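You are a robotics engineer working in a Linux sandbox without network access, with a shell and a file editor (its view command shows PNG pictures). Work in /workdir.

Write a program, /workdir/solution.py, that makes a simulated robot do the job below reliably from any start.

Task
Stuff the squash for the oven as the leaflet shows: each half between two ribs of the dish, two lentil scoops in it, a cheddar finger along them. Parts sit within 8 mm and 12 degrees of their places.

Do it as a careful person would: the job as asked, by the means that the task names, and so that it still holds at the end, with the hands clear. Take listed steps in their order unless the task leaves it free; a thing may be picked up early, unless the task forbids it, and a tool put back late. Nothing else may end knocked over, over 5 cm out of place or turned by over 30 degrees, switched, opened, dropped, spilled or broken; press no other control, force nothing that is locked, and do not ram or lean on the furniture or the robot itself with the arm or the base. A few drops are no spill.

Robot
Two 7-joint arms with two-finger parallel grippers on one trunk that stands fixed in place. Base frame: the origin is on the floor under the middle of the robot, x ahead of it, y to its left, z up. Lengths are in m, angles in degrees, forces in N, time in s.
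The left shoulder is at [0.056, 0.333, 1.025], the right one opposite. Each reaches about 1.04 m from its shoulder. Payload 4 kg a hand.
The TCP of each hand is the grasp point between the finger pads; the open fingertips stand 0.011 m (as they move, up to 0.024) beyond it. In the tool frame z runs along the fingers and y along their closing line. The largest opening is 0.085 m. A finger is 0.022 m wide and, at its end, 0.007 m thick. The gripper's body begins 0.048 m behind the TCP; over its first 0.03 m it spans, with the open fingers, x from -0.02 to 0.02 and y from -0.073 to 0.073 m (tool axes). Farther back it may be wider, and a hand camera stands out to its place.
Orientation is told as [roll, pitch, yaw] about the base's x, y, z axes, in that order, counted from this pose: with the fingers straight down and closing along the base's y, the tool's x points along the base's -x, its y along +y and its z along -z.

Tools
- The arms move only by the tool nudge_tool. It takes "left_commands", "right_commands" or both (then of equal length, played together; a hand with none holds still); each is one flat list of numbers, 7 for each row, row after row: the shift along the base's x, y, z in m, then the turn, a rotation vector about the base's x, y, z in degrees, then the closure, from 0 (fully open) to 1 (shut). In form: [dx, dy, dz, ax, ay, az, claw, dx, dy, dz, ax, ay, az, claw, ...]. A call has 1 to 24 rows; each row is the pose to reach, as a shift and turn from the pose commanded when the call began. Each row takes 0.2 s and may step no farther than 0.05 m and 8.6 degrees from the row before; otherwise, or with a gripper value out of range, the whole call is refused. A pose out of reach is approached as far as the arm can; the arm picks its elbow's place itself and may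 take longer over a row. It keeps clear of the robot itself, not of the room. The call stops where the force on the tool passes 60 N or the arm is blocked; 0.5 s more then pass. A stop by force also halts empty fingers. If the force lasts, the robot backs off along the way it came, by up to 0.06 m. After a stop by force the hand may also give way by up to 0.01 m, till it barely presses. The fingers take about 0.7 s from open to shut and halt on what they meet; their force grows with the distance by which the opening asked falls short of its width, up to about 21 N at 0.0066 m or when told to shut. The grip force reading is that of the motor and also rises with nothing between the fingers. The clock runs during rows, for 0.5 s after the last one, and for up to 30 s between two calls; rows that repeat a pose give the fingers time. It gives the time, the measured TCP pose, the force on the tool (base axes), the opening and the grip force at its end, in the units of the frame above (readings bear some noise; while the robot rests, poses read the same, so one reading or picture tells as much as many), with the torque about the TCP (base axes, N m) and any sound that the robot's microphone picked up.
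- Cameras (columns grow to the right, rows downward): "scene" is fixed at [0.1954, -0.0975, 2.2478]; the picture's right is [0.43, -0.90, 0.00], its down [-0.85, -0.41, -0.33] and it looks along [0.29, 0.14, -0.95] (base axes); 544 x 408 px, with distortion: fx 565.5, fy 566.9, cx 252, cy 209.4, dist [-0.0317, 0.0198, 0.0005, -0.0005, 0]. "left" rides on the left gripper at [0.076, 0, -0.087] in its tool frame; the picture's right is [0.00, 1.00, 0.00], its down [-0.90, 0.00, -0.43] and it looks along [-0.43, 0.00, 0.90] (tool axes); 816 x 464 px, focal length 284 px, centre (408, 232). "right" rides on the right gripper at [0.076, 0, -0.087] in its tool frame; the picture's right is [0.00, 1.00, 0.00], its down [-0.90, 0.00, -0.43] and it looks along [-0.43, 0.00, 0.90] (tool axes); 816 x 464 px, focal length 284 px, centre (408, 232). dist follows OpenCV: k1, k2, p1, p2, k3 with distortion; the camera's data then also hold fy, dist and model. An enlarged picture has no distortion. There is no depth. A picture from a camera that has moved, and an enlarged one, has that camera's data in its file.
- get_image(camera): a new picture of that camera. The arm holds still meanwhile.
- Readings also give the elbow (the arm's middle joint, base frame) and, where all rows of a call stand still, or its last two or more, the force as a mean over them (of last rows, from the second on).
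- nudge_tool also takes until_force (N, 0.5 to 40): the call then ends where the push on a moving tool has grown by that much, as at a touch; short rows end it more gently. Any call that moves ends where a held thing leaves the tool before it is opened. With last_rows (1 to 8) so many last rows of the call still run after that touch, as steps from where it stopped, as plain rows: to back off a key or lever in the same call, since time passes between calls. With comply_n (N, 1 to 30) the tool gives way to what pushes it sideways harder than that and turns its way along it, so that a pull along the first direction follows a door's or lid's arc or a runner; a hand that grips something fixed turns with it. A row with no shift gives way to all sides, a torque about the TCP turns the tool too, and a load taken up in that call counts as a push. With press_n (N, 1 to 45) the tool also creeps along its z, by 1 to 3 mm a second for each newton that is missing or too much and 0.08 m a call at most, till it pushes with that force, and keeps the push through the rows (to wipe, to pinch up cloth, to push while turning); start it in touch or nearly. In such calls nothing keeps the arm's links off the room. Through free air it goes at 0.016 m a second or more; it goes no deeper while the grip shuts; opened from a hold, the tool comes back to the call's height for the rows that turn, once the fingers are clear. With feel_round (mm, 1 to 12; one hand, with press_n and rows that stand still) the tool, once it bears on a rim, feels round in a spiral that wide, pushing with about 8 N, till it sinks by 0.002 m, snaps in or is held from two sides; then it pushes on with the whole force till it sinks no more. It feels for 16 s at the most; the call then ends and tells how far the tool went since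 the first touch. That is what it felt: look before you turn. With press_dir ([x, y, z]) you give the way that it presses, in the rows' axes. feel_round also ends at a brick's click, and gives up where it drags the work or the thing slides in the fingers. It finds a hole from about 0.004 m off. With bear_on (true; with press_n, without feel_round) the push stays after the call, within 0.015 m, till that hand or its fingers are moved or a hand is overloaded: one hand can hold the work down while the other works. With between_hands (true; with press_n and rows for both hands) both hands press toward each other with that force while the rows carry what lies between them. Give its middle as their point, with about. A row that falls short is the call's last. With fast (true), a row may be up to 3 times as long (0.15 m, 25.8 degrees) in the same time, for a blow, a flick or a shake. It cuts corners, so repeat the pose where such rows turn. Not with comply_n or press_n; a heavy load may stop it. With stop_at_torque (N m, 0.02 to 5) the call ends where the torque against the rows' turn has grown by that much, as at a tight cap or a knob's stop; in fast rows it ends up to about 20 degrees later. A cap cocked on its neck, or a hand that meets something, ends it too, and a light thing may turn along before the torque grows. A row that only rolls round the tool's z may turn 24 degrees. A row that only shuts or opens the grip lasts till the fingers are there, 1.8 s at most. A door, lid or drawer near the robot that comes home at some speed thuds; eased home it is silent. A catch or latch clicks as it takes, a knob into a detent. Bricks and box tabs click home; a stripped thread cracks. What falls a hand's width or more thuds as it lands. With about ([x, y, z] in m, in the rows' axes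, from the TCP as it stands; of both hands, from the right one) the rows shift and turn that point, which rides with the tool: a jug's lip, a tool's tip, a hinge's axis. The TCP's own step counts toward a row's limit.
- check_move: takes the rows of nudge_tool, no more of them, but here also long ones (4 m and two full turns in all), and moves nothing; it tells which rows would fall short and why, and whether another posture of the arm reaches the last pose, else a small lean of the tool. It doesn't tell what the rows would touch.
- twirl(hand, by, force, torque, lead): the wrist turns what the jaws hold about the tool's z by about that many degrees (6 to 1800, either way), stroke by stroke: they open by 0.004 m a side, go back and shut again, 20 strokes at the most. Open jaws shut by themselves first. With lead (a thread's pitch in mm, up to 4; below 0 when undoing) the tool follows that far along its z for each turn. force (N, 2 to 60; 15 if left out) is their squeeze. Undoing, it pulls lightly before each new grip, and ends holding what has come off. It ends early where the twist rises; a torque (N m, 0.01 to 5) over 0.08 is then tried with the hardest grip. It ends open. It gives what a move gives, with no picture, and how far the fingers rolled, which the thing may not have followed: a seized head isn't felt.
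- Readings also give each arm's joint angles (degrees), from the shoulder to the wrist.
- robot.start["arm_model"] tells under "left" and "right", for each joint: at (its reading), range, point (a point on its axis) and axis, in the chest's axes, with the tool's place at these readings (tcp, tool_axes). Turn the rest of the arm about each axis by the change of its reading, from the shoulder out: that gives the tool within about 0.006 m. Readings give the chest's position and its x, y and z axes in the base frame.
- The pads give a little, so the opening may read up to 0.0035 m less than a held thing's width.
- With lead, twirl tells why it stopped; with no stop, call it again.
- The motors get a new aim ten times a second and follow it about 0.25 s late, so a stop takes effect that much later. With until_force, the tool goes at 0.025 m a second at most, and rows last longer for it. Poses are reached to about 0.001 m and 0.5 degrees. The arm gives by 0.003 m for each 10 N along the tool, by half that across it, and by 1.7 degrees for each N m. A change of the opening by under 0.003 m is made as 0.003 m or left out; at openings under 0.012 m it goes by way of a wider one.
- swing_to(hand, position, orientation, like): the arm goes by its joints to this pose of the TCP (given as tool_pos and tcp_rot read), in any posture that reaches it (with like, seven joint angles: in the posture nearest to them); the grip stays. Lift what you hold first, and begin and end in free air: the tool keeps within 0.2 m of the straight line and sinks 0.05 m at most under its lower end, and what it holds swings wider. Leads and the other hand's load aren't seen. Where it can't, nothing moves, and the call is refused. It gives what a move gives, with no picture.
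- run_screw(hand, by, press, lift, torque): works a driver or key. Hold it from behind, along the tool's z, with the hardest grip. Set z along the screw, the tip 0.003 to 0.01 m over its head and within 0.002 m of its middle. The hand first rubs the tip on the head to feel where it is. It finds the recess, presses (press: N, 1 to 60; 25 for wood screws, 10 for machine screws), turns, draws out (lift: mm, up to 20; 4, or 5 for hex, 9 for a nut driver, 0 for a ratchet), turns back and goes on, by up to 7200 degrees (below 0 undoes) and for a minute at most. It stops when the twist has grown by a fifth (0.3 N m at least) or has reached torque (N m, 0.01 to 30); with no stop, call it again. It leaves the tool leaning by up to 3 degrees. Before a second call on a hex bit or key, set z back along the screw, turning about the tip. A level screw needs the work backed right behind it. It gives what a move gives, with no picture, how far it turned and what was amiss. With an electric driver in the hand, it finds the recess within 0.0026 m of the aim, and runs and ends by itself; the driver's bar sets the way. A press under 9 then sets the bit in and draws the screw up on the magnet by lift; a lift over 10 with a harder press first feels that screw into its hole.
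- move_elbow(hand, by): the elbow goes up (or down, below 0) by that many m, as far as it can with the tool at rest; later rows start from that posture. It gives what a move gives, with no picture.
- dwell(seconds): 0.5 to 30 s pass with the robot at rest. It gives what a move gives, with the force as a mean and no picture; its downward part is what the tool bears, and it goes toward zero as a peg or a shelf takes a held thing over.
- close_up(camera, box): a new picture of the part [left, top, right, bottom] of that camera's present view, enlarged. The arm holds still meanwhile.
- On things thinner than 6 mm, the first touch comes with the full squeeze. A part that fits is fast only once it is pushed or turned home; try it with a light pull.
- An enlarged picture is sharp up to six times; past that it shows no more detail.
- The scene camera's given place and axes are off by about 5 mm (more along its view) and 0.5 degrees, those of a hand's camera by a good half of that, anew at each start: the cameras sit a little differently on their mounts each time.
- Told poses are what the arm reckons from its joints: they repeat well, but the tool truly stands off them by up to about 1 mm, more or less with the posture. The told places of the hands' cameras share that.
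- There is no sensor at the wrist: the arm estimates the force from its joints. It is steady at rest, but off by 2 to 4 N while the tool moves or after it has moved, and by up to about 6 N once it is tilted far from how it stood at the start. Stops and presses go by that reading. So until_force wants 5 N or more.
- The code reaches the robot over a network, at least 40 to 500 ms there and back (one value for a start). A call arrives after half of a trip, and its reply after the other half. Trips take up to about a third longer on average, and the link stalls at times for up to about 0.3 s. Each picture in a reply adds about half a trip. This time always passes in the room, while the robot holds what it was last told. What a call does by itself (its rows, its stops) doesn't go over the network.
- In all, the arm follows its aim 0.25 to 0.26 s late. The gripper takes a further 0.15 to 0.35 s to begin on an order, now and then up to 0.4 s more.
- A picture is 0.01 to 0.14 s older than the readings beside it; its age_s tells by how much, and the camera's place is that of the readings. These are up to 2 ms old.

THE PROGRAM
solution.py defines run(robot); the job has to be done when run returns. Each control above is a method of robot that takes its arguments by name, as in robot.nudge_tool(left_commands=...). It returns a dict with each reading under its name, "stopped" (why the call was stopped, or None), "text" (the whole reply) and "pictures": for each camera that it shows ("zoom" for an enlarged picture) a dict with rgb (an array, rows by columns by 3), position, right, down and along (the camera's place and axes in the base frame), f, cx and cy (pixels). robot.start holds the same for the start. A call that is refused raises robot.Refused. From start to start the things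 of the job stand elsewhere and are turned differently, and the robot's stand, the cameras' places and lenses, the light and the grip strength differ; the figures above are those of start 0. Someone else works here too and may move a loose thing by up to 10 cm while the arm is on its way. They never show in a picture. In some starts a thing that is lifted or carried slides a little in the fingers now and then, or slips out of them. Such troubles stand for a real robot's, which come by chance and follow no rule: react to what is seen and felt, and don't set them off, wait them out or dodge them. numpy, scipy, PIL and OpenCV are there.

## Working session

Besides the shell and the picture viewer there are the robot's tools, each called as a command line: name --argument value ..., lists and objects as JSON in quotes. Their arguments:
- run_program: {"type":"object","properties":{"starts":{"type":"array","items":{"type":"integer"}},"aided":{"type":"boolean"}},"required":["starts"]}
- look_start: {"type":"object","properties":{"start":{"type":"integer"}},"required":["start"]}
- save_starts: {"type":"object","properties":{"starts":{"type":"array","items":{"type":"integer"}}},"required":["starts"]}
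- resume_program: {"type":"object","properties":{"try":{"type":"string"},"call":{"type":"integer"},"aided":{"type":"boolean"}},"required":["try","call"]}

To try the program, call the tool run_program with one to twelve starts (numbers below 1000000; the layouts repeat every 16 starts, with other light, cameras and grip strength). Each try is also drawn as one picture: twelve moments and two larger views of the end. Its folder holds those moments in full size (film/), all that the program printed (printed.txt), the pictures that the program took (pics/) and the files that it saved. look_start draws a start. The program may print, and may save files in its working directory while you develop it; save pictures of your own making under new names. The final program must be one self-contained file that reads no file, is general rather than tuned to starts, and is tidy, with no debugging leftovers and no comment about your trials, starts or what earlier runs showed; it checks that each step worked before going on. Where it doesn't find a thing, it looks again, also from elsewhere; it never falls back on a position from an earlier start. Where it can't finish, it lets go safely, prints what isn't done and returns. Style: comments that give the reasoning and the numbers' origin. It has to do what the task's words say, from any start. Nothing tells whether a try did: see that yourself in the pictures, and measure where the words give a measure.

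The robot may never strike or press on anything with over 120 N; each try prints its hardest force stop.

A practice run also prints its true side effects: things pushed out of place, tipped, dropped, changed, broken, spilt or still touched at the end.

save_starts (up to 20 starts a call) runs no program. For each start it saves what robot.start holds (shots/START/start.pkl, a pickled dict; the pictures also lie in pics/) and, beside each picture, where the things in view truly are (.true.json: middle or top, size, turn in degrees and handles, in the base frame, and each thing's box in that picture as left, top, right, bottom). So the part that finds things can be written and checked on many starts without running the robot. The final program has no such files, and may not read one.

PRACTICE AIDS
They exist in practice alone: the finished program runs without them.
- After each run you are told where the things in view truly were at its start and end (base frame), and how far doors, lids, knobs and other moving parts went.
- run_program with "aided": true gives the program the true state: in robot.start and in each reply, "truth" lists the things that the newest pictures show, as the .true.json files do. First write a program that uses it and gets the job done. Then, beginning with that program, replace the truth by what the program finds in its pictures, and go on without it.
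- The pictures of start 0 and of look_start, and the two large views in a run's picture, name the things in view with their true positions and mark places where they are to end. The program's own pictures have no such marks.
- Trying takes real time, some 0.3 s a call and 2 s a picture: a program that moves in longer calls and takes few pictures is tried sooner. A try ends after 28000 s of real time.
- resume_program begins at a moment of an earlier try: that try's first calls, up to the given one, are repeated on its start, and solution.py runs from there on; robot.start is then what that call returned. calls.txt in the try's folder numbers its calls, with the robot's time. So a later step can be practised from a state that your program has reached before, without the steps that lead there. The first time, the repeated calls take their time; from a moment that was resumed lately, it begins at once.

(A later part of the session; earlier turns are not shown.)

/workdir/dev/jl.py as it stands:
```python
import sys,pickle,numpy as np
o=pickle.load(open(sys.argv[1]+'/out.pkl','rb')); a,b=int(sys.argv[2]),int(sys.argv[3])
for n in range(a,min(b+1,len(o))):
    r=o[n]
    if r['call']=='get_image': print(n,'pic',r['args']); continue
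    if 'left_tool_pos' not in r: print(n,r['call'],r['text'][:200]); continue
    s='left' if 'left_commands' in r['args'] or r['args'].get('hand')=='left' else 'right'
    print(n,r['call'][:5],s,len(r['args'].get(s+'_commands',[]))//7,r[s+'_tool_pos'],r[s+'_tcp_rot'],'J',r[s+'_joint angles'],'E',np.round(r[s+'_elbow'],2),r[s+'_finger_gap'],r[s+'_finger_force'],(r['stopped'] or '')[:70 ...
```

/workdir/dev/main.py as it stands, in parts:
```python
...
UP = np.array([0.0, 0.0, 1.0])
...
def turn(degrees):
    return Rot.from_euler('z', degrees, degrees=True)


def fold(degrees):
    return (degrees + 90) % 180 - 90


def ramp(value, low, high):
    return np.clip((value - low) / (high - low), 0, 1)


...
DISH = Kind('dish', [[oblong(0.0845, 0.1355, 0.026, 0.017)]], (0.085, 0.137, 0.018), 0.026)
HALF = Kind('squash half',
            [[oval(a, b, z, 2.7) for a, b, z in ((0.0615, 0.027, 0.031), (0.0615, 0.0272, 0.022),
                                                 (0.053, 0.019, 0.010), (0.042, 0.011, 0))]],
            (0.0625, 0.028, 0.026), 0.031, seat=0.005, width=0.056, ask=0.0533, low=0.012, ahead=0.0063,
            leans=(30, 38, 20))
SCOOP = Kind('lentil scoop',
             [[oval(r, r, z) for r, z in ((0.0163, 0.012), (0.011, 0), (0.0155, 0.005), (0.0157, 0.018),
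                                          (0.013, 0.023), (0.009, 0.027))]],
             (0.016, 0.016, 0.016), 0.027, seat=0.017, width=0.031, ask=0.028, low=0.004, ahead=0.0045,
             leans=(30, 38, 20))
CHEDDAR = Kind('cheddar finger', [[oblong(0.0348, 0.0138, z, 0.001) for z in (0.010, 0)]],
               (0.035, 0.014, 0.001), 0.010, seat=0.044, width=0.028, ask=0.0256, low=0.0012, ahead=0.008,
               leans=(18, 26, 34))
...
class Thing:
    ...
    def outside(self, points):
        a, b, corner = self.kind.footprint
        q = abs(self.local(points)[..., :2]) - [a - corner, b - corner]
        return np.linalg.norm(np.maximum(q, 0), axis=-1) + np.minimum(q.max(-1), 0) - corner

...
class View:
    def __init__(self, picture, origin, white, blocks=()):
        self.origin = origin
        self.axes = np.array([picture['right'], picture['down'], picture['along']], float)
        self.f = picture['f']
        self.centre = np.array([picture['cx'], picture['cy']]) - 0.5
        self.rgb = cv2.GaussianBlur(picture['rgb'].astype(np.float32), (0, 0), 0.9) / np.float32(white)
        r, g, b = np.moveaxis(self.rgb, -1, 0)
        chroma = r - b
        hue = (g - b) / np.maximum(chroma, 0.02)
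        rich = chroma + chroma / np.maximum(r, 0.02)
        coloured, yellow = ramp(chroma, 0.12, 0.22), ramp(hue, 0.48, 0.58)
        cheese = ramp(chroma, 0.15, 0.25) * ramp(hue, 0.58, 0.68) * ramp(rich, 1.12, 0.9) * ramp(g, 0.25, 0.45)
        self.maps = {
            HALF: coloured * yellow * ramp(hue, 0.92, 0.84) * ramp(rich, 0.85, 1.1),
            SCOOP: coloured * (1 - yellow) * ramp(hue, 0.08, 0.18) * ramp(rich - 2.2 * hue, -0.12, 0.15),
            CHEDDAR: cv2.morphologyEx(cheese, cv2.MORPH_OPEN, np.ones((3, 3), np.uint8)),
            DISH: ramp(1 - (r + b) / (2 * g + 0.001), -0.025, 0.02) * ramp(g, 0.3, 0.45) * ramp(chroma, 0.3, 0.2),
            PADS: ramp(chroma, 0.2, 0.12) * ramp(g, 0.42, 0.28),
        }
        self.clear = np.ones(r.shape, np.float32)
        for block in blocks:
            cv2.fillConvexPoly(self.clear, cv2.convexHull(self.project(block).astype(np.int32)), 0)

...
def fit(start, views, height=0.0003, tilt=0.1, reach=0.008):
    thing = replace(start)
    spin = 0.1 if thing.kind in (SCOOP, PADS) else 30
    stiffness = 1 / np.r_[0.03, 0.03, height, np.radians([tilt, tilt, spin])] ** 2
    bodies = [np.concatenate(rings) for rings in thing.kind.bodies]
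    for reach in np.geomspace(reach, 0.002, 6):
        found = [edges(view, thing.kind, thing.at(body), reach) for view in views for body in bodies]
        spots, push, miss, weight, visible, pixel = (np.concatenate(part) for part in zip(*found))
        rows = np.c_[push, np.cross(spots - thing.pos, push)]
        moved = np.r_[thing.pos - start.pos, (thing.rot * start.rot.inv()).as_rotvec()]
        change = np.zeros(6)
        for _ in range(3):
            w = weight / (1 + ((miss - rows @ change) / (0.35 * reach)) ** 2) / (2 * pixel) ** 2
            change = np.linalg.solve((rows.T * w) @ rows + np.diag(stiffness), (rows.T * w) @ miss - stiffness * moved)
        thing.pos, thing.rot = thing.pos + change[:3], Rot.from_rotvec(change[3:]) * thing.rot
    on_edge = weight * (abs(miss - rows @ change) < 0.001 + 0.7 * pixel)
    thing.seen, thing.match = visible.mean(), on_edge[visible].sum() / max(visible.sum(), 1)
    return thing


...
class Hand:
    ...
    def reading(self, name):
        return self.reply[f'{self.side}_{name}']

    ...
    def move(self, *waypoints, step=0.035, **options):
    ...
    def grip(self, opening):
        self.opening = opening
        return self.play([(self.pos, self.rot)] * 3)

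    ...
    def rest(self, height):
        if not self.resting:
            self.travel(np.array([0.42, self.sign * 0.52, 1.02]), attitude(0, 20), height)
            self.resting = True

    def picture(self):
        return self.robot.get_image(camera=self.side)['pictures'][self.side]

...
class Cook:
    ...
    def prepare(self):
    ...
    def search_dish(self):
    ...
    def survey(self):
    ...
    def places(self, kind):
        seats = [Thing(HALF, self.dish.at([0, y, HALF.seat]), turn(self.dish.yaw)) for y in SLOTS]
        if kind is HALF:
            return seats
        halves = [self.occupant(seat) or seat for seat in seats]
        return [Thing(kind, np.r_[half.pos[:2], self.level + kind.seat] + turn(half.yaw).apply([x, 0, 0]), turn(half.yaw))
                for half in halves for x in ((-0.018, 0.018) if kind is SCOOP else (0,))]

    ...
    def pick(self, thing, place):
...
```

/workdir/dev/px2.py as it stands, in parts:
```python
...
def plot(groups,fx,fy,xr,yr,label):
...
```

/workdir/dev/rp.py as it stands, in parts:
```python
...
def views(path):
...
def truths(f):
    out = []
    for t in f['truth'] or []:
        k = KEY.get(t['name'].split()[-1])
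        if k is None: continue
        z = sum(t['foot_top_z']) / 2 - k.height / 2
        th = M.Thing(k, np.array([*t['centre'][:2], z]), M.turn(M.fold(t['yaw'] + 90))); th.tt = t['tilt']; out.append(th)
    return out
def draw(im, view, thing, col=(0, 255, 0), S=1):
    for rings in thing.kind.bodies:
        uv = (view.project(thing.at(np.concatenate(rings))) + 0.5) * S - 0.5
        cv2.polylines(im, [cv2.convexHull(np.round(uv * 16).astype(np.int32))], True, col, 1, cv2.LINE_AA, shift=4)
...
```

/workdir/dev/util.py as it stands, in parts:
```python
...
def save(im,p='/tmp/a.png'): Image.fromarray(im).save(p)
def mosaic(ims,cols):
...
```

```bash
cd /workdir && grep -E "^(3[89]|4[0-9]|5[0-9]|6[0-9]|7[0-9]) " runs/014_start20/log.txt | cut -c1-300 | grep -v inspect; python3 dev/jl.py runs/014_start20 42 47 | cut -c1-200; grep -hE "^(1[0-9][0-9]) " runs/014_start16/log.txt | grep -E "after|poised|grip|held" | cut -c1-330 | head -12
```

```text
38 71s dish not where it was <dish 645.5 48.4 759.9 y0.3 t0 m0.50 s0.82 err 1.5 -1.5 -0.1 0.3>
38 71s after <half 642.1 -31.1 765.3 y0.3 t0 m0.00 s0.00 err 1.1 0.9 0.3 0.3> <half 641.7 -32.1 765.4 y0.3 t0 m1.00 s1.00 err 0.7 -0.1 0.4 0.3>
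42 77s poised [left h0 l30 low12.0 o70] <half 662.1 322.2 760.2 y0.4 t0 m1.00 s1.00 err 0.1 0.2 0.2 0.4> both <half 662.4 322.2 760.4 y0.4 t0 m1.00 s1.00 err 0.4 0.2 0.4 0.4> close <half 662.5 322.2 760.3 y0.4 t0 m1.00 s1.00 err 0.5 0.2 0.3 0.4>
45 82s grip 0.056 10.4
46 84s stopped left stopped in row 5 (left hand): the held thing left the tool; the commanded pose is now the measured one [-1.8, 0.0, -1.5]
46 84s TROUBLE <half 662.4 322.4 757.9 y-0.3 t0 m1.00 s0.80 err 0.4 0.4 -2.1 -0.3>
54 97s survey <half 641.5 -31.8 765.4 y0.5 t0 m1.00 s1.00 err 0.5 0.2 0.4 0.5> <half 659.4 404.1 760.3 y0.4 t0 m1.00 s1.00 err -2.6 -0.9 0.3 0.4> <finge 551.4 374.1 760.3 y-89.7 t0 m1.00 s1.00 err -0.6 -0.9 0.3 0.3> <finge 552.1 259.6 760.3 y-89.7 t0 m1.00 s1.00 err 0.1 -0.4 0.3 0.3> <scoop 623.1 -2
59 106s poised [left h1 l30 low12.0 o70] <half 661.2 324.0 760.3 y0.7 t0 m1.00 s1.00 err -0.8 -81.0 0.3 0.7> both <half 661.2 323.9 760.0 y0.7 t0 m0.50 s1.00 err -0.8 -81.1 0.0 0.7> close <half 661.2 324.0 760.3 y0.7 t0 m0.00 s1.00 err -0.8 -81.0 0.3 0.7>
61 108s gone <half 661.2 324.0 760.3 y0.7 t0 m1.00 s1.00 err -0.8 -81.0 0.3 0.7>
61 108s TROUBLE <half 660.9 324.2 760.3 y0.5 t0 m0.99 s1.00 err -1.1 -80.8 0.3 0.5>
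69 122s survey <half 641.8 -31.6 765.3 y0.7 t0 m1.00 s1.00 err 0.8 0.4 0.3 0.7> <half 661.8 234.6 760.3 y-0.6 t0 m1.00 s1.00 err 0.8 0.6 0.3 0.4> <half 660.0 404.4 760.3 y0.7 t0 m1.00 s1.00 err -2.0 -0.6 0.3 0.7> <finge 552.1 374.5 760.3 y-89.7 t0 m1.00 s1.00 err 0.1 -0.5 0.3 0.3> <finge 552.7 259.7
74 132s poised [left h-1 l30 low12.0 o65] <half 661.1 234.3 760.3 y-1.0 t0 m1.00 s1.00 err 0.1 0.3 0.3 -0.0> both <half 661.5 234.5 760.3 y-1.1 t0 m1.00 s1.00 err 0.5 0.5 0.3 -0.1> close <half 661.7 234.6 760.3 y-1.1 t0 m1.00 s1.00 err 0.7 0.6 0.3 -0.1>
77 138s grip 0.056 10.1
42 pic {'camera': 'left'}
43 nudge left 2 [0.6559, 0.3224, 0.8259] [-0.2, 30.0, -179.9] J [-155.7, -44.7, -139.9, 106.0, -83.5, 26.3, 73.8] E [0.33 0.19 1.32] 0.0705 0.1 
44 nudge left 8 [0.6554, 0.3225, 0.7948] [-0.2, 30.0, -179.9] J [-154.5, -49.6, -137.6, 106.8, -94.4, 28.7, 82.3] E [0.34 0.18 1.29] 0.0705 0.1 
45 nudge left 3 [0.6555, 0.3223, 0.7952] [-0.1, 30.1, -179.5] J [-154.3, -49.6, -137.6, 106.8, -94.4, 28.6, 81.9] E [0.34 0.17 1.29] 0.056 10.4 
46 nudge left 5 [0.656, 0.323, 0.8427] [0.0, 30.1, -179.5] J [-152.2, -44.7, -133.9, 105.3, -80.9, 30.4, 69.6] E [0.32 0.18 1.32] 0.0532 0.1 stopped in row 5 (left hand): the held thing left the tool;
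47 nudge left 2 [0.6558, 0.3231, 0.8731] [0.0, 30.1, -179.4] J [-149.8, -42.5, -129.9, 103.8, -73.9, 33.4, 62.7] E [0.3  0.17 1.33] 0.0532 0.0 
101 166s held <scoop 674.2 182.1 815.2 y0.0 t0 m0.00 s0.00 err 0.2 0.0 1.2> <scoop 674.7 183.1 815.0 y0.1 t0 m0.77 s0.63 err 0.7 1.1 1.0> free <scoop 673.7 183.1 803.1 y0.1 t0 m0.85 s0.71 err -0.3 1.1 -10.9> 0.0304 5.3
103 168s held <scoop 674.9 181.7 792.5 y0.0 t0 m0.00 s0.00 err 0.9 0.7 0.5> <scoop 674.6 180.9 792.4 y0.0 t0 m0.78 s0.62 err 0.6 -0.1 0.4> free <scoop 674.1 180.8 782.6 y0.1 t0 m0.82 s0.69 err 0.1 -0.2 -9.4> 0.0304 5.2
106 171s after <scoop 674.0 182.3 777.5 y-0.1 t0 m0.00 s0.00 err -0.0 1.3 0.5> <half 692.0 182.3 765.6 y-0.1 t0 m1.00 s1.00 err -0.0 0.3 0.6 -0.1> <scoop 674.4 181.7 777.5 y-0.0 t0 m0.98 s1.00 err 0.4 0.7 0.5> <scoop 716.2 181.9 777.5 y0.0 t0 m0.93 s1.00 err 1.2 0.9 0.5>
111 184s poised [left h0 l30 low21.0 o45] <scoop 715.8 181.9 777.6 y-0.0 t0 m0.96 s1.00 err 0.8 0.9 0.6> both <scoop 717.3 181.8 783.9 y0.0 t0 m0.92 s1.00 err 2.3 0.8 6.9> close <scoop 716.1 181.9 777.7 y-0.0 t0 m0.78 s1.00 err 1.1 0.9 0.7>
114 188s grip 0.0276 0
128 213s poised [left h0 l30 low21.0 o45] <scoop 716.3 182.0 777.5 y-0.0 t0 m0.78 s1.00 err 1.3 1.0 0.5> both <scoop 717.3 181.6 784.9 y-0.0 t0 m0.91 s1.00 err 2.3 0.6 7.9> close <scoop 715.7 181.7 777.6 y-0.0 t0 m0.79 s1.00 err 0.7 0.7 0.6>
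131 218s grip 0.0284 0
144 238s poised [right h0 l30 low4.0 o45] <scoop 756.1 -155.1 760.5 y0.0 t0 m1.00 s1.00 err 0.1 -0.1 0.5> both <scoop 756.1 -155.3 759.8 y0.0 t0 m0.99 s1.00 err 0.1 -0.3 -0.2> close <scoop 756.1 -155.4 760.5 y0.0 t0 m0.99 s1.00 err 0.1 -0.4 0.5>
147 243s grip 0.0304 5.1
150 248s held <scoop 710.9 102.5 815.5 y-0.5 t0 m0.00 s0.00 err -0.1 -0.4 0.5> <scoop 711.6 103.0 815.3 y-0.5 t0 m0.75 s0.63 err 0.6 0.1 0.3> free <scoop 711.4 103.0 808.0 y-0.5 t0 m0.83 s0.67 err 0.4 0.0 -7.0> 0.0304 5
152 250s held <scoop 712.7 101.4 792.4 y-0.1 t0 m0.00 s0.00 err 0.7 0.4 0.4> <scoop 712.9 101.6 792.3 y-0.0 t0 m0.87 s0.63 err 0.8 0.6 0.3> free <scoop 712.5 101.6 788.2 y-0.0 t0 m0.86 s0.66 err 0.5 0.6 -3.8> 0.0304 5.1
157 256s after <scoop 711.4 101.5 777.5 y-0.0 t0 m0.00 s0.00 err 0.4 1.5 0.5> <scoop 711.8 99.9 777.5 y-0.0 t0 m0.92 s1.00 err 0.8 -0.1 0.5> <half 693.4 101.5 765.5 y-0.0 t0 m1.00 s0.87 err 0.4 0.5 0.5 -0.0>
```

```bash
cd /workdir && cat > dev/e5.py <<'EOF'

def run(robot):
    cook = Cook(robot); cook.prepare(); cook.search_dish(); cook.survey()
    for kind in (SCOOP, CHEDDAR):
        thing = min((t for t in cook.things if t.kind is kind and t.pos[1] < cook.dish.pos[1]), key=lambda t: t.pos[0])
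        grasp, origin = cook.pick(thing, cook.places(kind)[0]); hand = grasp.hand
        def rd(tag): print(kind.name, tag, hand.reading('finger_gap'), hand.reading('finger_force'))
        rd('first'); hand.picture()
        for ask in (kind.ask - 0.0015, kind.ask - 0.004, 0.0):
            hand.grip(0.045); hand.grip(ask); hand.grip(ask); rd('ask %.4f' % ask); hand.picture()
            hand.grip(0.045); hand.picture(); hand.grip(kind.ask); rd('   again light')
        hand.grip(0.045); hand.move((hand.pos + 0.03 * UP, hand.rot)); hand.picture()
    hand.rest(cook.safe_height)
EOF
cat dev/main.py dev/e5.py dev/log.py > solution.py
```

```text
(no output)
```

run_program --starts '[25]' --aided true

```text
start 25: the program ran to its end; ended at 45 s after 25 calls; force stops 0; side effects: none; picture: runs/015_start25/film.png
truly, at the start (base frame, m): hollow squash half middle [0.662, 0.405, 0.775], turned -90.0 degrees; lentil stuffing scoop middle [0.689, -0.152, 0.773], turned 116.0 degrees; lentil stuffing scoop middle [0.633, -0.157, 0.773], turned -67.0 degrees; cheddar finger middle [0.552, 0.375, 0.765], turned 0.0 degrees; hollow squash half middle [0.662, 0.322, 0.775], turned -90.0 degrees; lentil stuffing scoop middle [0.697, -0.215, 0.773], turned -90.0 degrees; lentil stuffing scoop middle [0.635, -0.21, 0.773], turned -7.0 degrees; cheddar finger middle [0.566, 0.244, 0.765], turned -10.0 degrees; hollow squash half middle [0.662, 0.239, 0.775], turned -90.0 degrees; lentil stuffing scoop middle [0.697, -0.285, 0.773], turned -90.0 degrees; lentil stuffing scoop middle [0.622, -0.285, 0.773], turned -90.0 degrees; cheddar finger middle [0.552, -0.215, 0.765], turned 0.0 degrees; ribbed oven dish middle [0.644, 0.05, 0.773],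 turned -90.0 degrees; walnut carving board middle [0.622, 0.05, 0.755], turned -90.0 degrees; squash leaflet middle [0.886, -0.143, 0.883], turned -91.0 degrees
truly, at the end (base frame, m): hollow squash half middle [0.662, 0.405, 0.775], turned -90.0 degrees; lentil stuffing scoop middle [0.689, -0.152, 0.773], turned 116.0 degrees; lentil stuffing scoop middle [0.633, -0.157, 0.773], turned -67.0 degrees; cheddar finger middle [0.552, 0.375, 0.765], turned 0.0 degrees; hollow squash half middle [0.662, 0.322, 0.775], turned -90.0 degrees; lentil stuffing scoop middle [0.697, -0.215, 0.773], turned -90.0 degrees; lentil stuffing scoop middle [0.635, -0.21, 0.773], turned -7.0 degrees; cheddar finger middle [0.566, 0.244, 0.765], turned -10.0 degrees; hollow squash half middle [0.662, 0.239, 0.775], turned -90.0 degrees; lentil stuffing scoop middle [0.697, -0.285, 0.773], turned -90.0 degrees; lentil stuffing scoop middle [0.592, -0.223, 0.773], turned -99.0 degrees; cheddar finger middle [0.552, -0.215, 0.765], turned 0.0 degrees; squash leaflet middle [0.886, -0.143, 0.883], turned -91.0 degrees; walnut carving board middle [0.622, 0.05, 0.755], turned -90.0 degrees; ribbed oven dish middle [0.644, 0.05, 0.773], turned -90.0 degrees; cream side plate middle [0.65, 0.631, 0.76], turned 16.0 degrees
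Traceback (most recent call last):
  File "solution.py", line 752, in run
    try: _run(_Log(robot))
         ~~~~^^^^^^^^^^^^^
  File "solution.py", line 709, in run
    grasp, origin = cook.pick(thing, cook.places(kind)[0]); hand = grasp.hand
    ^^^^^^^^^^^^^
TypeError: cannot unpack non-iterable NoneType object

calls 25 time 45.1 troubles 0
```

```bash
cd /workdir && python3 - <<'EOF'
s=open('dev/e5.py').read()
s=s.replace("""        thing = min((t for t in cook.things if t.kind is kind and t.pos[1] < cook.dish.pos[1]), key=lambda t: t.pos[0])
        grasp, origin = cook.pick(thing, cook.places(kind)[0]); hand = grasp.hand
""","""        for _ in range(3):
            thing = min((t for t in cook.things if t.kind is kind and t.pos[1] < cook.dish.pos[1]), key=lambda t: t.pos[1])
            got = cook.pick(thing, cook.places(kind)[0])
            if got: break
            cook.survey()
        grasp, origin = got; hand = grasp.hand
""")
open('dev/e5.py','w').write(s)
EOF
cat dev/main.py dev/e5.py dev/log.py > solution.py
```

```text
(no output)
```

run_program --starts '[25]' --aided true

```text
start 25: the program ran to its end; ended at 119 s after 84 calls; force stops 0; side effects: sq scoop21 broken; picture: runs/016_start25/film.png
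truly, at the start (base frame, m): hollow squash half middle [0.662, 0.405, 0.775], turned -90.0 degrees; lentil stuffing scoop middle [0.689, -0.152, 0.773], turned 116.0 degrees; lentil stuffing scoop middle [0.633, -0.157, 0.773], turned -67.0 degrees; cheddar finger middle [0.552, 0.375, 0.765], turned 0.0 degrees; hollow squash half middle [0.662, 0.322, 0.775], turned -90.0 degrees; lentil stuffing scoop middle [0.697, -0.215, 0.773], turned -90.0 degrees; lentil stuffing scoop middle [0.635, -0.21, 0.773], turned -7.0 degrees; cheddar finger middle [0.566, 0.244, 0.765], turned -10.0 degrees; hollow squash half middle [0.662, 0.239, 0.775], turned -90.0 degrees; lentil stuffing scoop middle [0.697, -0.285, 0.773], turned -90.0 degrees; lentil stuffing scoop middle [0.622, -0.285, 0.773], turned -90.0 degrees; cheddar finger middle [0.552, -0.215, 0.765], turned 0.0 degrees; ribbed oven dish middle [0.644, 0.05, 0.773], turned -90.0 degrees; walnut carving board middle [0.622, 0.05, 0.755], turned -90.0 degrees; squash leaflet middle [0.886, -0.143, 0.883], turned -91.0 degrees
truly, at the end (base frame, m): hollow squash half middle [0.662, 0.405, 0.775], turned -90.0 degrees; lentil stuffing scoop middle [0.689, -0.152, 0.773], turned 116.0 degrees; lentil stuffing scoop middle [0.633, -0.157, 0.773], turned -67.0 degrees; cheddar finger middle [0.552, 0.375, 0.765], turned 0.0 degrees; hollow squash half middle [0.662, 0.322, 0.775], turned -90.0 degrees; lentil stuffing scoop middle [0.697, -0.215, 0.773], turned -90.0 degrees; lentil stuffing scoop middle [0.635, -0.21, 0.773], turned -7.0 degrees; cheddar finger middle [0.566, 0.244, 0.765], turned -9.0 degrees; hollow squash half middle [0.662, 0.239, 0.775], turned -90.0 degrees; lentil stuffing scoop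 middle [0.697, -0.285, 0.773], turned -90.0 degrees; lentil stuffing scoop middle [0.622, -0.286, 0.773], turned -90.0 degrees; cheddar finger middle [0.552, -0.215, 0.765], turned 0.0 degrees; cream side plate middle [0.65, 0.631, 0.76], turned 16.0 degrees
lentil scoop first 0.0304 6.5
lentil scoop ask 0.0265 0.0299 14.1
lentil scoop    again light 0.0304 7.6
lentil scoop ask 0.0240 0.0293 23.1
lentil scoop    again light 0.0304 7.3
lentil scoop ask 0.0000 0.0235 40.6
lentil scoop    again light 0.0281 0.0
cheddar finger first 0.0275 10.9
cheddar finger ask 0.0241 0.0275 15.2
cheddar finger    again light 0.0275 10.3
cheddar finger ask 0.0216 0.0275 24.4
cheddar finger    again light 0.0275 6.6
cheddar finger ask 0.0000 0.0275 40.9
cheddar finger    again light 0.0275 8.1
calls 84 time 118.9 troubles 0
```

```bash
cd /workdir && cat > /tmp/a.py <<'EOF'
import sys; sys.path.insert(0,'/workdir/dev')
from px2 import *
ims=[]
ch=lambda r,g,b:r-b
for off in (0.03,0.05):
  h2=lambda r,g,b:(g-b+off)/np.maximum(r-b,0.02)
  rich=lambda r,g,b:(r-b)*(1+1/np.maximum(r,0.02))
  gs=[('scoop+scoop_in',(1,0,0)),('hollow+rim',(0,1,0)),('board',(0,0.3,1))]
  ims+=[plot(gs,h2,ch,(0,1.2),(0,1.0),'h2/chroma %g'%off),plot(gs,h2,rich,(0,1.2),(0,1.9),'h2/rich')]
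  gs=[('ctop+cside',(1,0,0)),('hollow+rim',(0,1,0)),('board+dish',(0,0.3,1))]
  ims+=[plot(gs,h2,rich,(0,1.2),(0,1.9),'h2/rich')]
gs=[('ctop+cside',(1,0,0)),('hollow+rim',(0,1,0)),('dish+dishrim',(0,0.3,1))]
ims+=[plot(gs,ch,rich,(0,1),(0,1.9),'chroma/rich'),plot(gs,ch,R,(0,1),(0,1.4),'chroma/r')]
gs=[('scoop+scoop_in',(1,0,0)),('hollow+rim',(0,1,0)),('board',(0,0.3,1))]
ims+=[plot(gs,ch,lambda r,g,b:g-b,(0,0.8),(0,0.6),'chroma/g-b')]
save(mosaic(ims,3))
EOF
python3 /tmp/a.py
```

```text
(no output)
```

View /tmp/a.png

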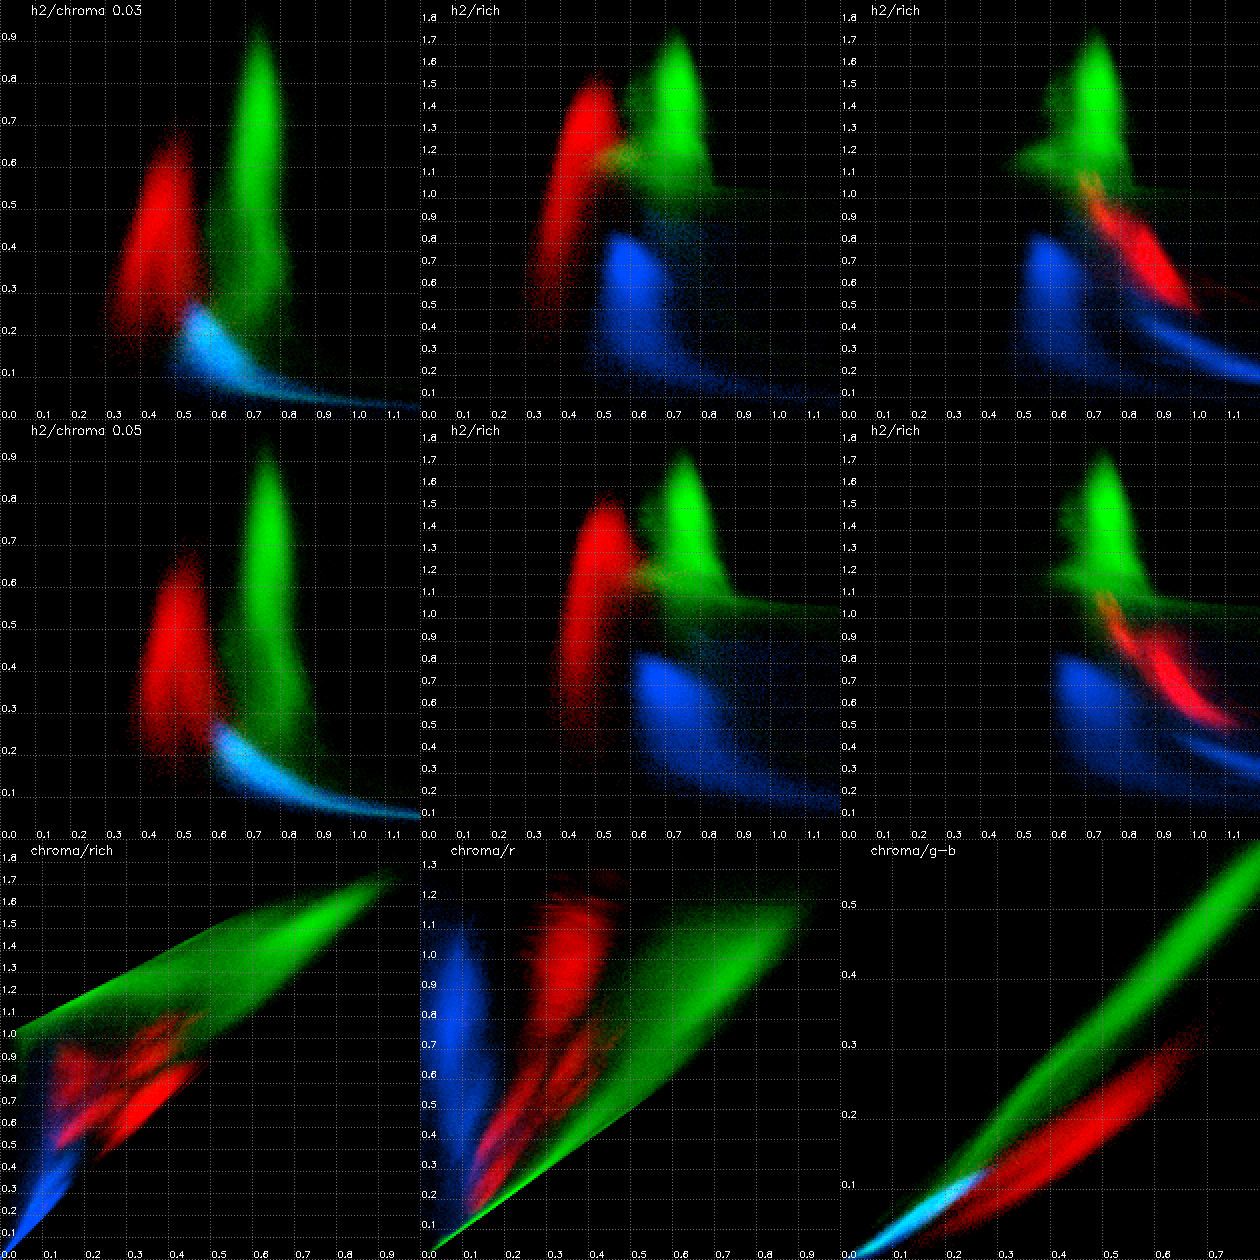

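```bash
cd /workdir && cat > dev/ev.py <<'EOF'
"""fit every true thing from a perturbed start in recorded pictures; error statistics by kind and context"""
import sys,glob; sys.path.insert(0,'/workdir/dev')
from rp import *
from multiprocessing import Pool
KINDS=sys.argv[1].split(','); STEP=int(sys.argv[2]); PAT=sys.argv[3] if len(sys.argv)>3 else '01[34]'
def one(path):
    rng=np.random.default_rng(0); R=[]
    for f in views(path)[2::STEP]:
        T=[t for t in truths(f) if t.tt<3]; v=None
        for t in T:
            name=t.kind.name.split()[-1]
            if name not in KINDS: continue
            d=np.linalg.norm((t.pos-f['pic']['position'])[:2]); h=f['pic']['position'][2]-t.pos[2]
            held=f['force']>1.5 and np.linalg.norm(t.pos-f['pos'])<0.045 and abs(t.pos[1]-f['pos'][1])<0.01 and t.kind is not DISH and not (t.kind is HALF and f['gap']<0.05) and not (t.kind is SCOOP and f['gap']<0.029)
            if d>1.1*h: continue
            if t.kind is SCOOP and any(c.kind is CHEDDAR and c.outside(t.pos)<0.01 for c in T): continue
            if t.kind is SCOOP and f['force']>1.5 and (not held or t.pos[2]<0.785): continue
            v=v or f['mk']()
            g=Thing(t.kind,t.pos+np.r_[rng.normal(0,0.002,2),0.001],turn(t.yaw+rng.normal(0,1 if t.kind is DISH else 3)))
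            r=fit(g,[v],**({'height':0.01} if t.kind is DISH else {}))
            if r.seen<0.3: continue
            ctx='held' if held else ('near' if h<0.21 else 'far')+('-busy' if f['force']>1.5 else '') if t.kind is DISH else ('in' if t.pos[2]>0.763 else 'board')+('-steep' if d<0.3*h else '-slant')
            R.append((name,ctx,*(1000*(r.pos-t.pos)),0 if t.kind is SCOOP else fold(r.yaw-t.yaw),r.match,path.split('/')[-2],f['n'],*(t.pos*1000)))
    return R
if __name__=='__main__':
    R=sum(Pool(2).map(one,sorted(glob.glob('/workdir/runs/%s_*/out.pkl'%PAT))),[])
    for key in sorted({r[:2] for r in R}):
        Q=[r for r in R if r[:2]==key]; A=np.array([r[2:7] for r in Q]); e=np.hypot(A[:,0]-0.7,A[:,1])
        w=Q[int(np.argmax(e-5*A[:,4]))]
        print('%-7s%-12s n%4d  mean %4.1f %4.1f %4.1f  off p50 %.1f p95 %.1f max %.1f  yaw p95 %.1f max %.1f  match p50 %.2f p5 %.2f min %.2f  %s %d'%(*key,len(A),*A[:,:3].mean(0),*np.percentile(e,[50,95,100]),*np.percentile(abs(A[:,3]),[95,100]),*np.percentile(A[:,4],[50,5,0]),w[7],w[8]))
EOF
time python3 dev/ev.py half,scoop,finger,dish 3
```

```text
dish   far          n 215  mean  1.0 -0.3 -1.4  off p50 1.3 p95 2.5 max 2.9  yaw p95 0.4 max 0.5  match p50 0.93 p5 0.87 min 0.84  014_start25 12
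dish   near         n  27  mean -0.5 -0.1 -1.2  off p50 1.4 p95 2.5 max 2.9  yaw p95 0.4 max 0.6  match p50 1.00 p5 0.85 min 0.84  014_start20 121
dish   near-busy    n 110  mean -0.2 -0.2 -1.1  off p50 1.1 p95 2.5 max 3.1  yaw p95 0.4 max 0.5  match p50 0.92 p5 0.81 min 0.74  014_start20 245
finger board-slant  n 148  mean  0.7 -0.3  1.0  off p50 1.8 p95 4.5 max 5.8  yaw p95 1.8 max 4.5  match p50 0.87 p5 0.63 min 0.38  014_start26 35
finger board-steep  n 100  mean  1.0 -0.0  1.0  off p50 0.9 p95 1.8 max 2.1  yaw p95 0.4 max 0.7  match p50 1.00 p5 0.81 min 0.55  013_start1 200
finger held         n  34  mean  1.0 -0.2  0.8  off p50 0.7 p95 2.7 max 3.9  yaw p95 6.7 max 12.9  match p50 0.83 p5 0.76 min 0.63  014_start20 245
finger in-slant     n 173  mean  0.6  0.6  0.9  off p50 1.2 p95 2.7 max 6.9  yaw p95 1.5 max 8.8  match p50 0.96 p5 0.64 min 0.53  014_start22 256
finger in-steep     n  65  mean  0.6 -0.0  0.9  off p50 0.8 p95 1.6 max 1.9  yaw p95 0.6 max 0.7  match p50 1.00 p5 0.98 min 0.96  014_start22 211
half   board-slant  n  61  mean  0.6 -0.8  1.0  off p50 1.5 p95 3.8 max 4.6  yaw p95 1.1 max 2.1  match p50 0.97 p5 0.81 min 0.70  014_start20 74
half   board-steep  n  25  mean  0.7 -0.1  1.0  off p50 0.7 p95 1.7 max 1.9  yaw p95 0.4 max 0.6  match p50 1.00 p5 1.00 min 1.00  014_start22 58
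half   held         n  25  mean  0.5 -0.3  0.9  off p50 0.8 p95 2.0 max 2.3  yaw p95 0.4 max 0.6  match p50 1.00 p5 0.96 min 0.96  014_start22 30
half   in-slant     n 626  mean  0.5  0.0  0.9  off p50 1.6 p95 3.9 max 7.1  yaw p95 0.9 max 7.3  match p50 0.98 p5 0.64 min 0.45  014_start23 155
half   in-steep     n 218  mean  0.8  0.1  1.0  off p50 0.9 p95 1.9 max 2.7  yaw p95 0.6 max 4.0  match p50 1.00 p5 0.97 min 0.76  014_start16 152
scoop  board-slant  n 222  mean  1.1 -0.1  1.0  off p50 1.3 p95 2.7 max 3.8  yaw p95 0.0 max 0.0  match p50 1.00 p5 0.88 min 0.73  014_start16 12
scoop  board-steep  n  58  mean  0.6  0.0  1.0  off p50 0.6 p95 1.4 max 1.5  yaw p95 0.0 max 0.0  match p50 1.00 p5 0.98 min 0.97  014_start20 104
scoop  held         n  50  mean  0.8  0.4  0.9  off p50 1.0 p95 2.9 max 4.1  yaw p95 0.0 max 0.0  match p50 0.77 p5 0.65 min 0.56  014_start20 194
scoop  in-slant     n 385  mean  1.4  0.4  1.0  off p50 1.4 p95 4.8 max 22.5  yaw p95 0.0 max 0.0  match p50 0.85 p5 0.63 min 0.11  014_start27 448
scoop  in-steep     n 105  mean  0.9  0.2  1.0  off p50 0.6 p95 3.7 max 6.1  yaw p95 0.0 max 0.0  match p50 0.92 p5 0.70 min 0.63  013_start1 162
real	0m20.732s
user	0m31.395s
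sys	0m3.638s
```

```bash
cd /workdir && cp dev/main.py dev/main_v1.py && python3 - <<'EOF'
s=open('dev/main.py').read()
a=s.index("        hue = (g - b) / np.maximum(chroma, 0.02)"); b=s.index("            DISH: ramp(1 - (r + b)")
s=s[:a]+"""        hue = (g - b + 0.05) / np.maximum(chroma, 0.02)
        rich = chroma + chroma / np.maximum(r, 0.02)
        coloured, yellow = ramp(chroma, 0.12, 0.22), ramp(hue - 0.12 * rich, 0.42, 0.52)
        cheese = ramp(chroma, 0.09, 0.16) * ramp(hue + 0.4 * rich, 1.05, 1.15) * ramp(rich, 0.42, 0.52) * ramp(rich, 1.15, 0.95)
        self.maps = {
            HALF: coloured * yellow * ramp(hue, 0.98, 0.9) * ramp(rich, 0.85, 1.1),
            SCOOP: coloured * (1 - yellow) * ramp(hue, 0.2, 0.3),
            CHEDDAR: cv2.morphologyEx(cheese, cv2.MORPH_OPEN, np.ones((3, 3), np.uint8)),
"""+s[b:]
open('dev/main.py','w').write(s)
EOF
python3 dev/ev.py half,scoop,finger 3
cat > dev/show.py <<'EOF'
import sys; sys.path.insert(0,'/workdir/dev')
from rp import *
ims=[]
for a in sys.argv[1:]:
    run,n=a.split(':'); f=[f for f in views('/workdir/runs/%s/out.pkl'%run) if f['n']==int(n)][0]; v=f['mk']()
    m=(np.dstack([v.maps[SCOOP],v.maps[HALF],v.maps[CHEDDAR]])*(0.5+0.5*v.clear[...,None])*255).astype(np.uint8)
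    im=f['pic']['rgb'].copy()
    for t in truths(f): draw(m,v,t,(255,255,255))
    cv2.putText(im,a,(5,20),0,0.6,(255,0,255),2); ims+=[im,m]
save(mosaic(ims,2))
EOF
python3 dev/show.py 014_start20:245 013_start1:233 014_start22:256 014_start26:35
```

```text
finger board-slant  n 150  mean  1.1 -0.3  1.0  off p50 1.3 p95 3.5 max 6.7  yaw p95 1.1 max 14.9  match p50 0.98 p5 0.79 min 0.64  014_start26 35
finger board-steep  n 100  mean  0.9 -0.1  1.0  off p50 1.0 p95 1.8 max 1.9  yaw p95 0.4 max 0.9  match p50 1.00 p5 0.99 min 0.96  014_start22 346
finger held         n  34  mean  1.0  0.0  0.8  off p50 0.7 p95 1.5 max 1.6  yaw p95 0.8 max 0.9  match p50 0.97 p5 0.90 min 0.81  013_start3 192
finger in-slant     n 173  mean  0.5  0.4  0.9  off p50 1.2 p95 2.6 max 2.8  yaw p95 0.9 max 5.8  match p50 0.99 p5 0.80 min 0.61  014_start22 203
finger in-steep     n  65  mean  0.5 -0.1  1.0  off p50 0.9 p95 1.8 max 2.1  yaw p95 0.6 max 0.8  match p50 0.99 p5 0.90 min 0.85  014_start22 211
half   board-slant  n  61  mean -0.0 -1.0  1.0  off p50 1.7 p95 4.7 max 5.5  yaw p95 1.2 max 1.4  match p50 0.98 p5 0.85 min 0.68  014_start20 74
half   board-steep  n  25  mean  0.7 -0.1  1.0  off p50 0.7 p95 1.7 max 1.9  yaw p95 0.4 max 0.6  match p50 1.00 p5 1.00 min 1.00  014_start22 58
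half   held         n  25  mean  0.5 -0.4  0.9  off p50 0.8 p95 2.0 max 2.3  yaw p95 0.4 max 0.6  match p50 1.00 p5 0.98 min 0.97  014_start22 30
half   in-slant     n 626  mean  0.5  0.0  0.9  off p50 1.6 p95 4.1 max 7.4  yaw p95 0.9 max 5.3  match p50 1.00 p5 0.66 min 0.45  014_start20 222
half   in-steep     n 217  mean  0.8  0.1  1.0  off p50 0.9 p95 1.9 max 2.7  yaw p95 0.7 max 4.0  match p50 1.00 p5 0.97 min 0.76  014_start16 152
scoop  board-slant  n 221  mean  1.5 -0.2  1.0  off p50 1.4 p95 3.3 max 4.0  yaw p95 0.0 max 0.0  match p50 0.95 p5 0.79 min 0.60  014_start16 12
scoop  board-steep  n  58  mean  0.7  0.1  1.0  off p50 0.6 p95 1.3 max 1.5  yaw p95 0.0 max 0.0  match p50 0.99 p5 0.88 min 0.83  014_start20 172
scoop  held         n  50  mean  1.3  1.5  0.9  off p50 2.7 p95 4.6 max 5.2  yaw p95 0.0 max 0.0  match p50 0.66 p5 0.56 min 0.54  014_start20 163
scoop  in-slant     n 382  mean  1.3  0.3  1.0  off p50 1.4 p95 3.1 max 6.1  yaw p95 0.0 max 0.0  match p50 0.79 p5 0.64 min 0.47  014_start26 184
scoop  in-steep     n 105  mean  0.9  0.0  1.0  off p50 0.7 p95 1.8 max 4.9  yaw p95 0.0 max 0.0  match p50 0.96 p5 0.62 min 0.45  014_start16 305
```

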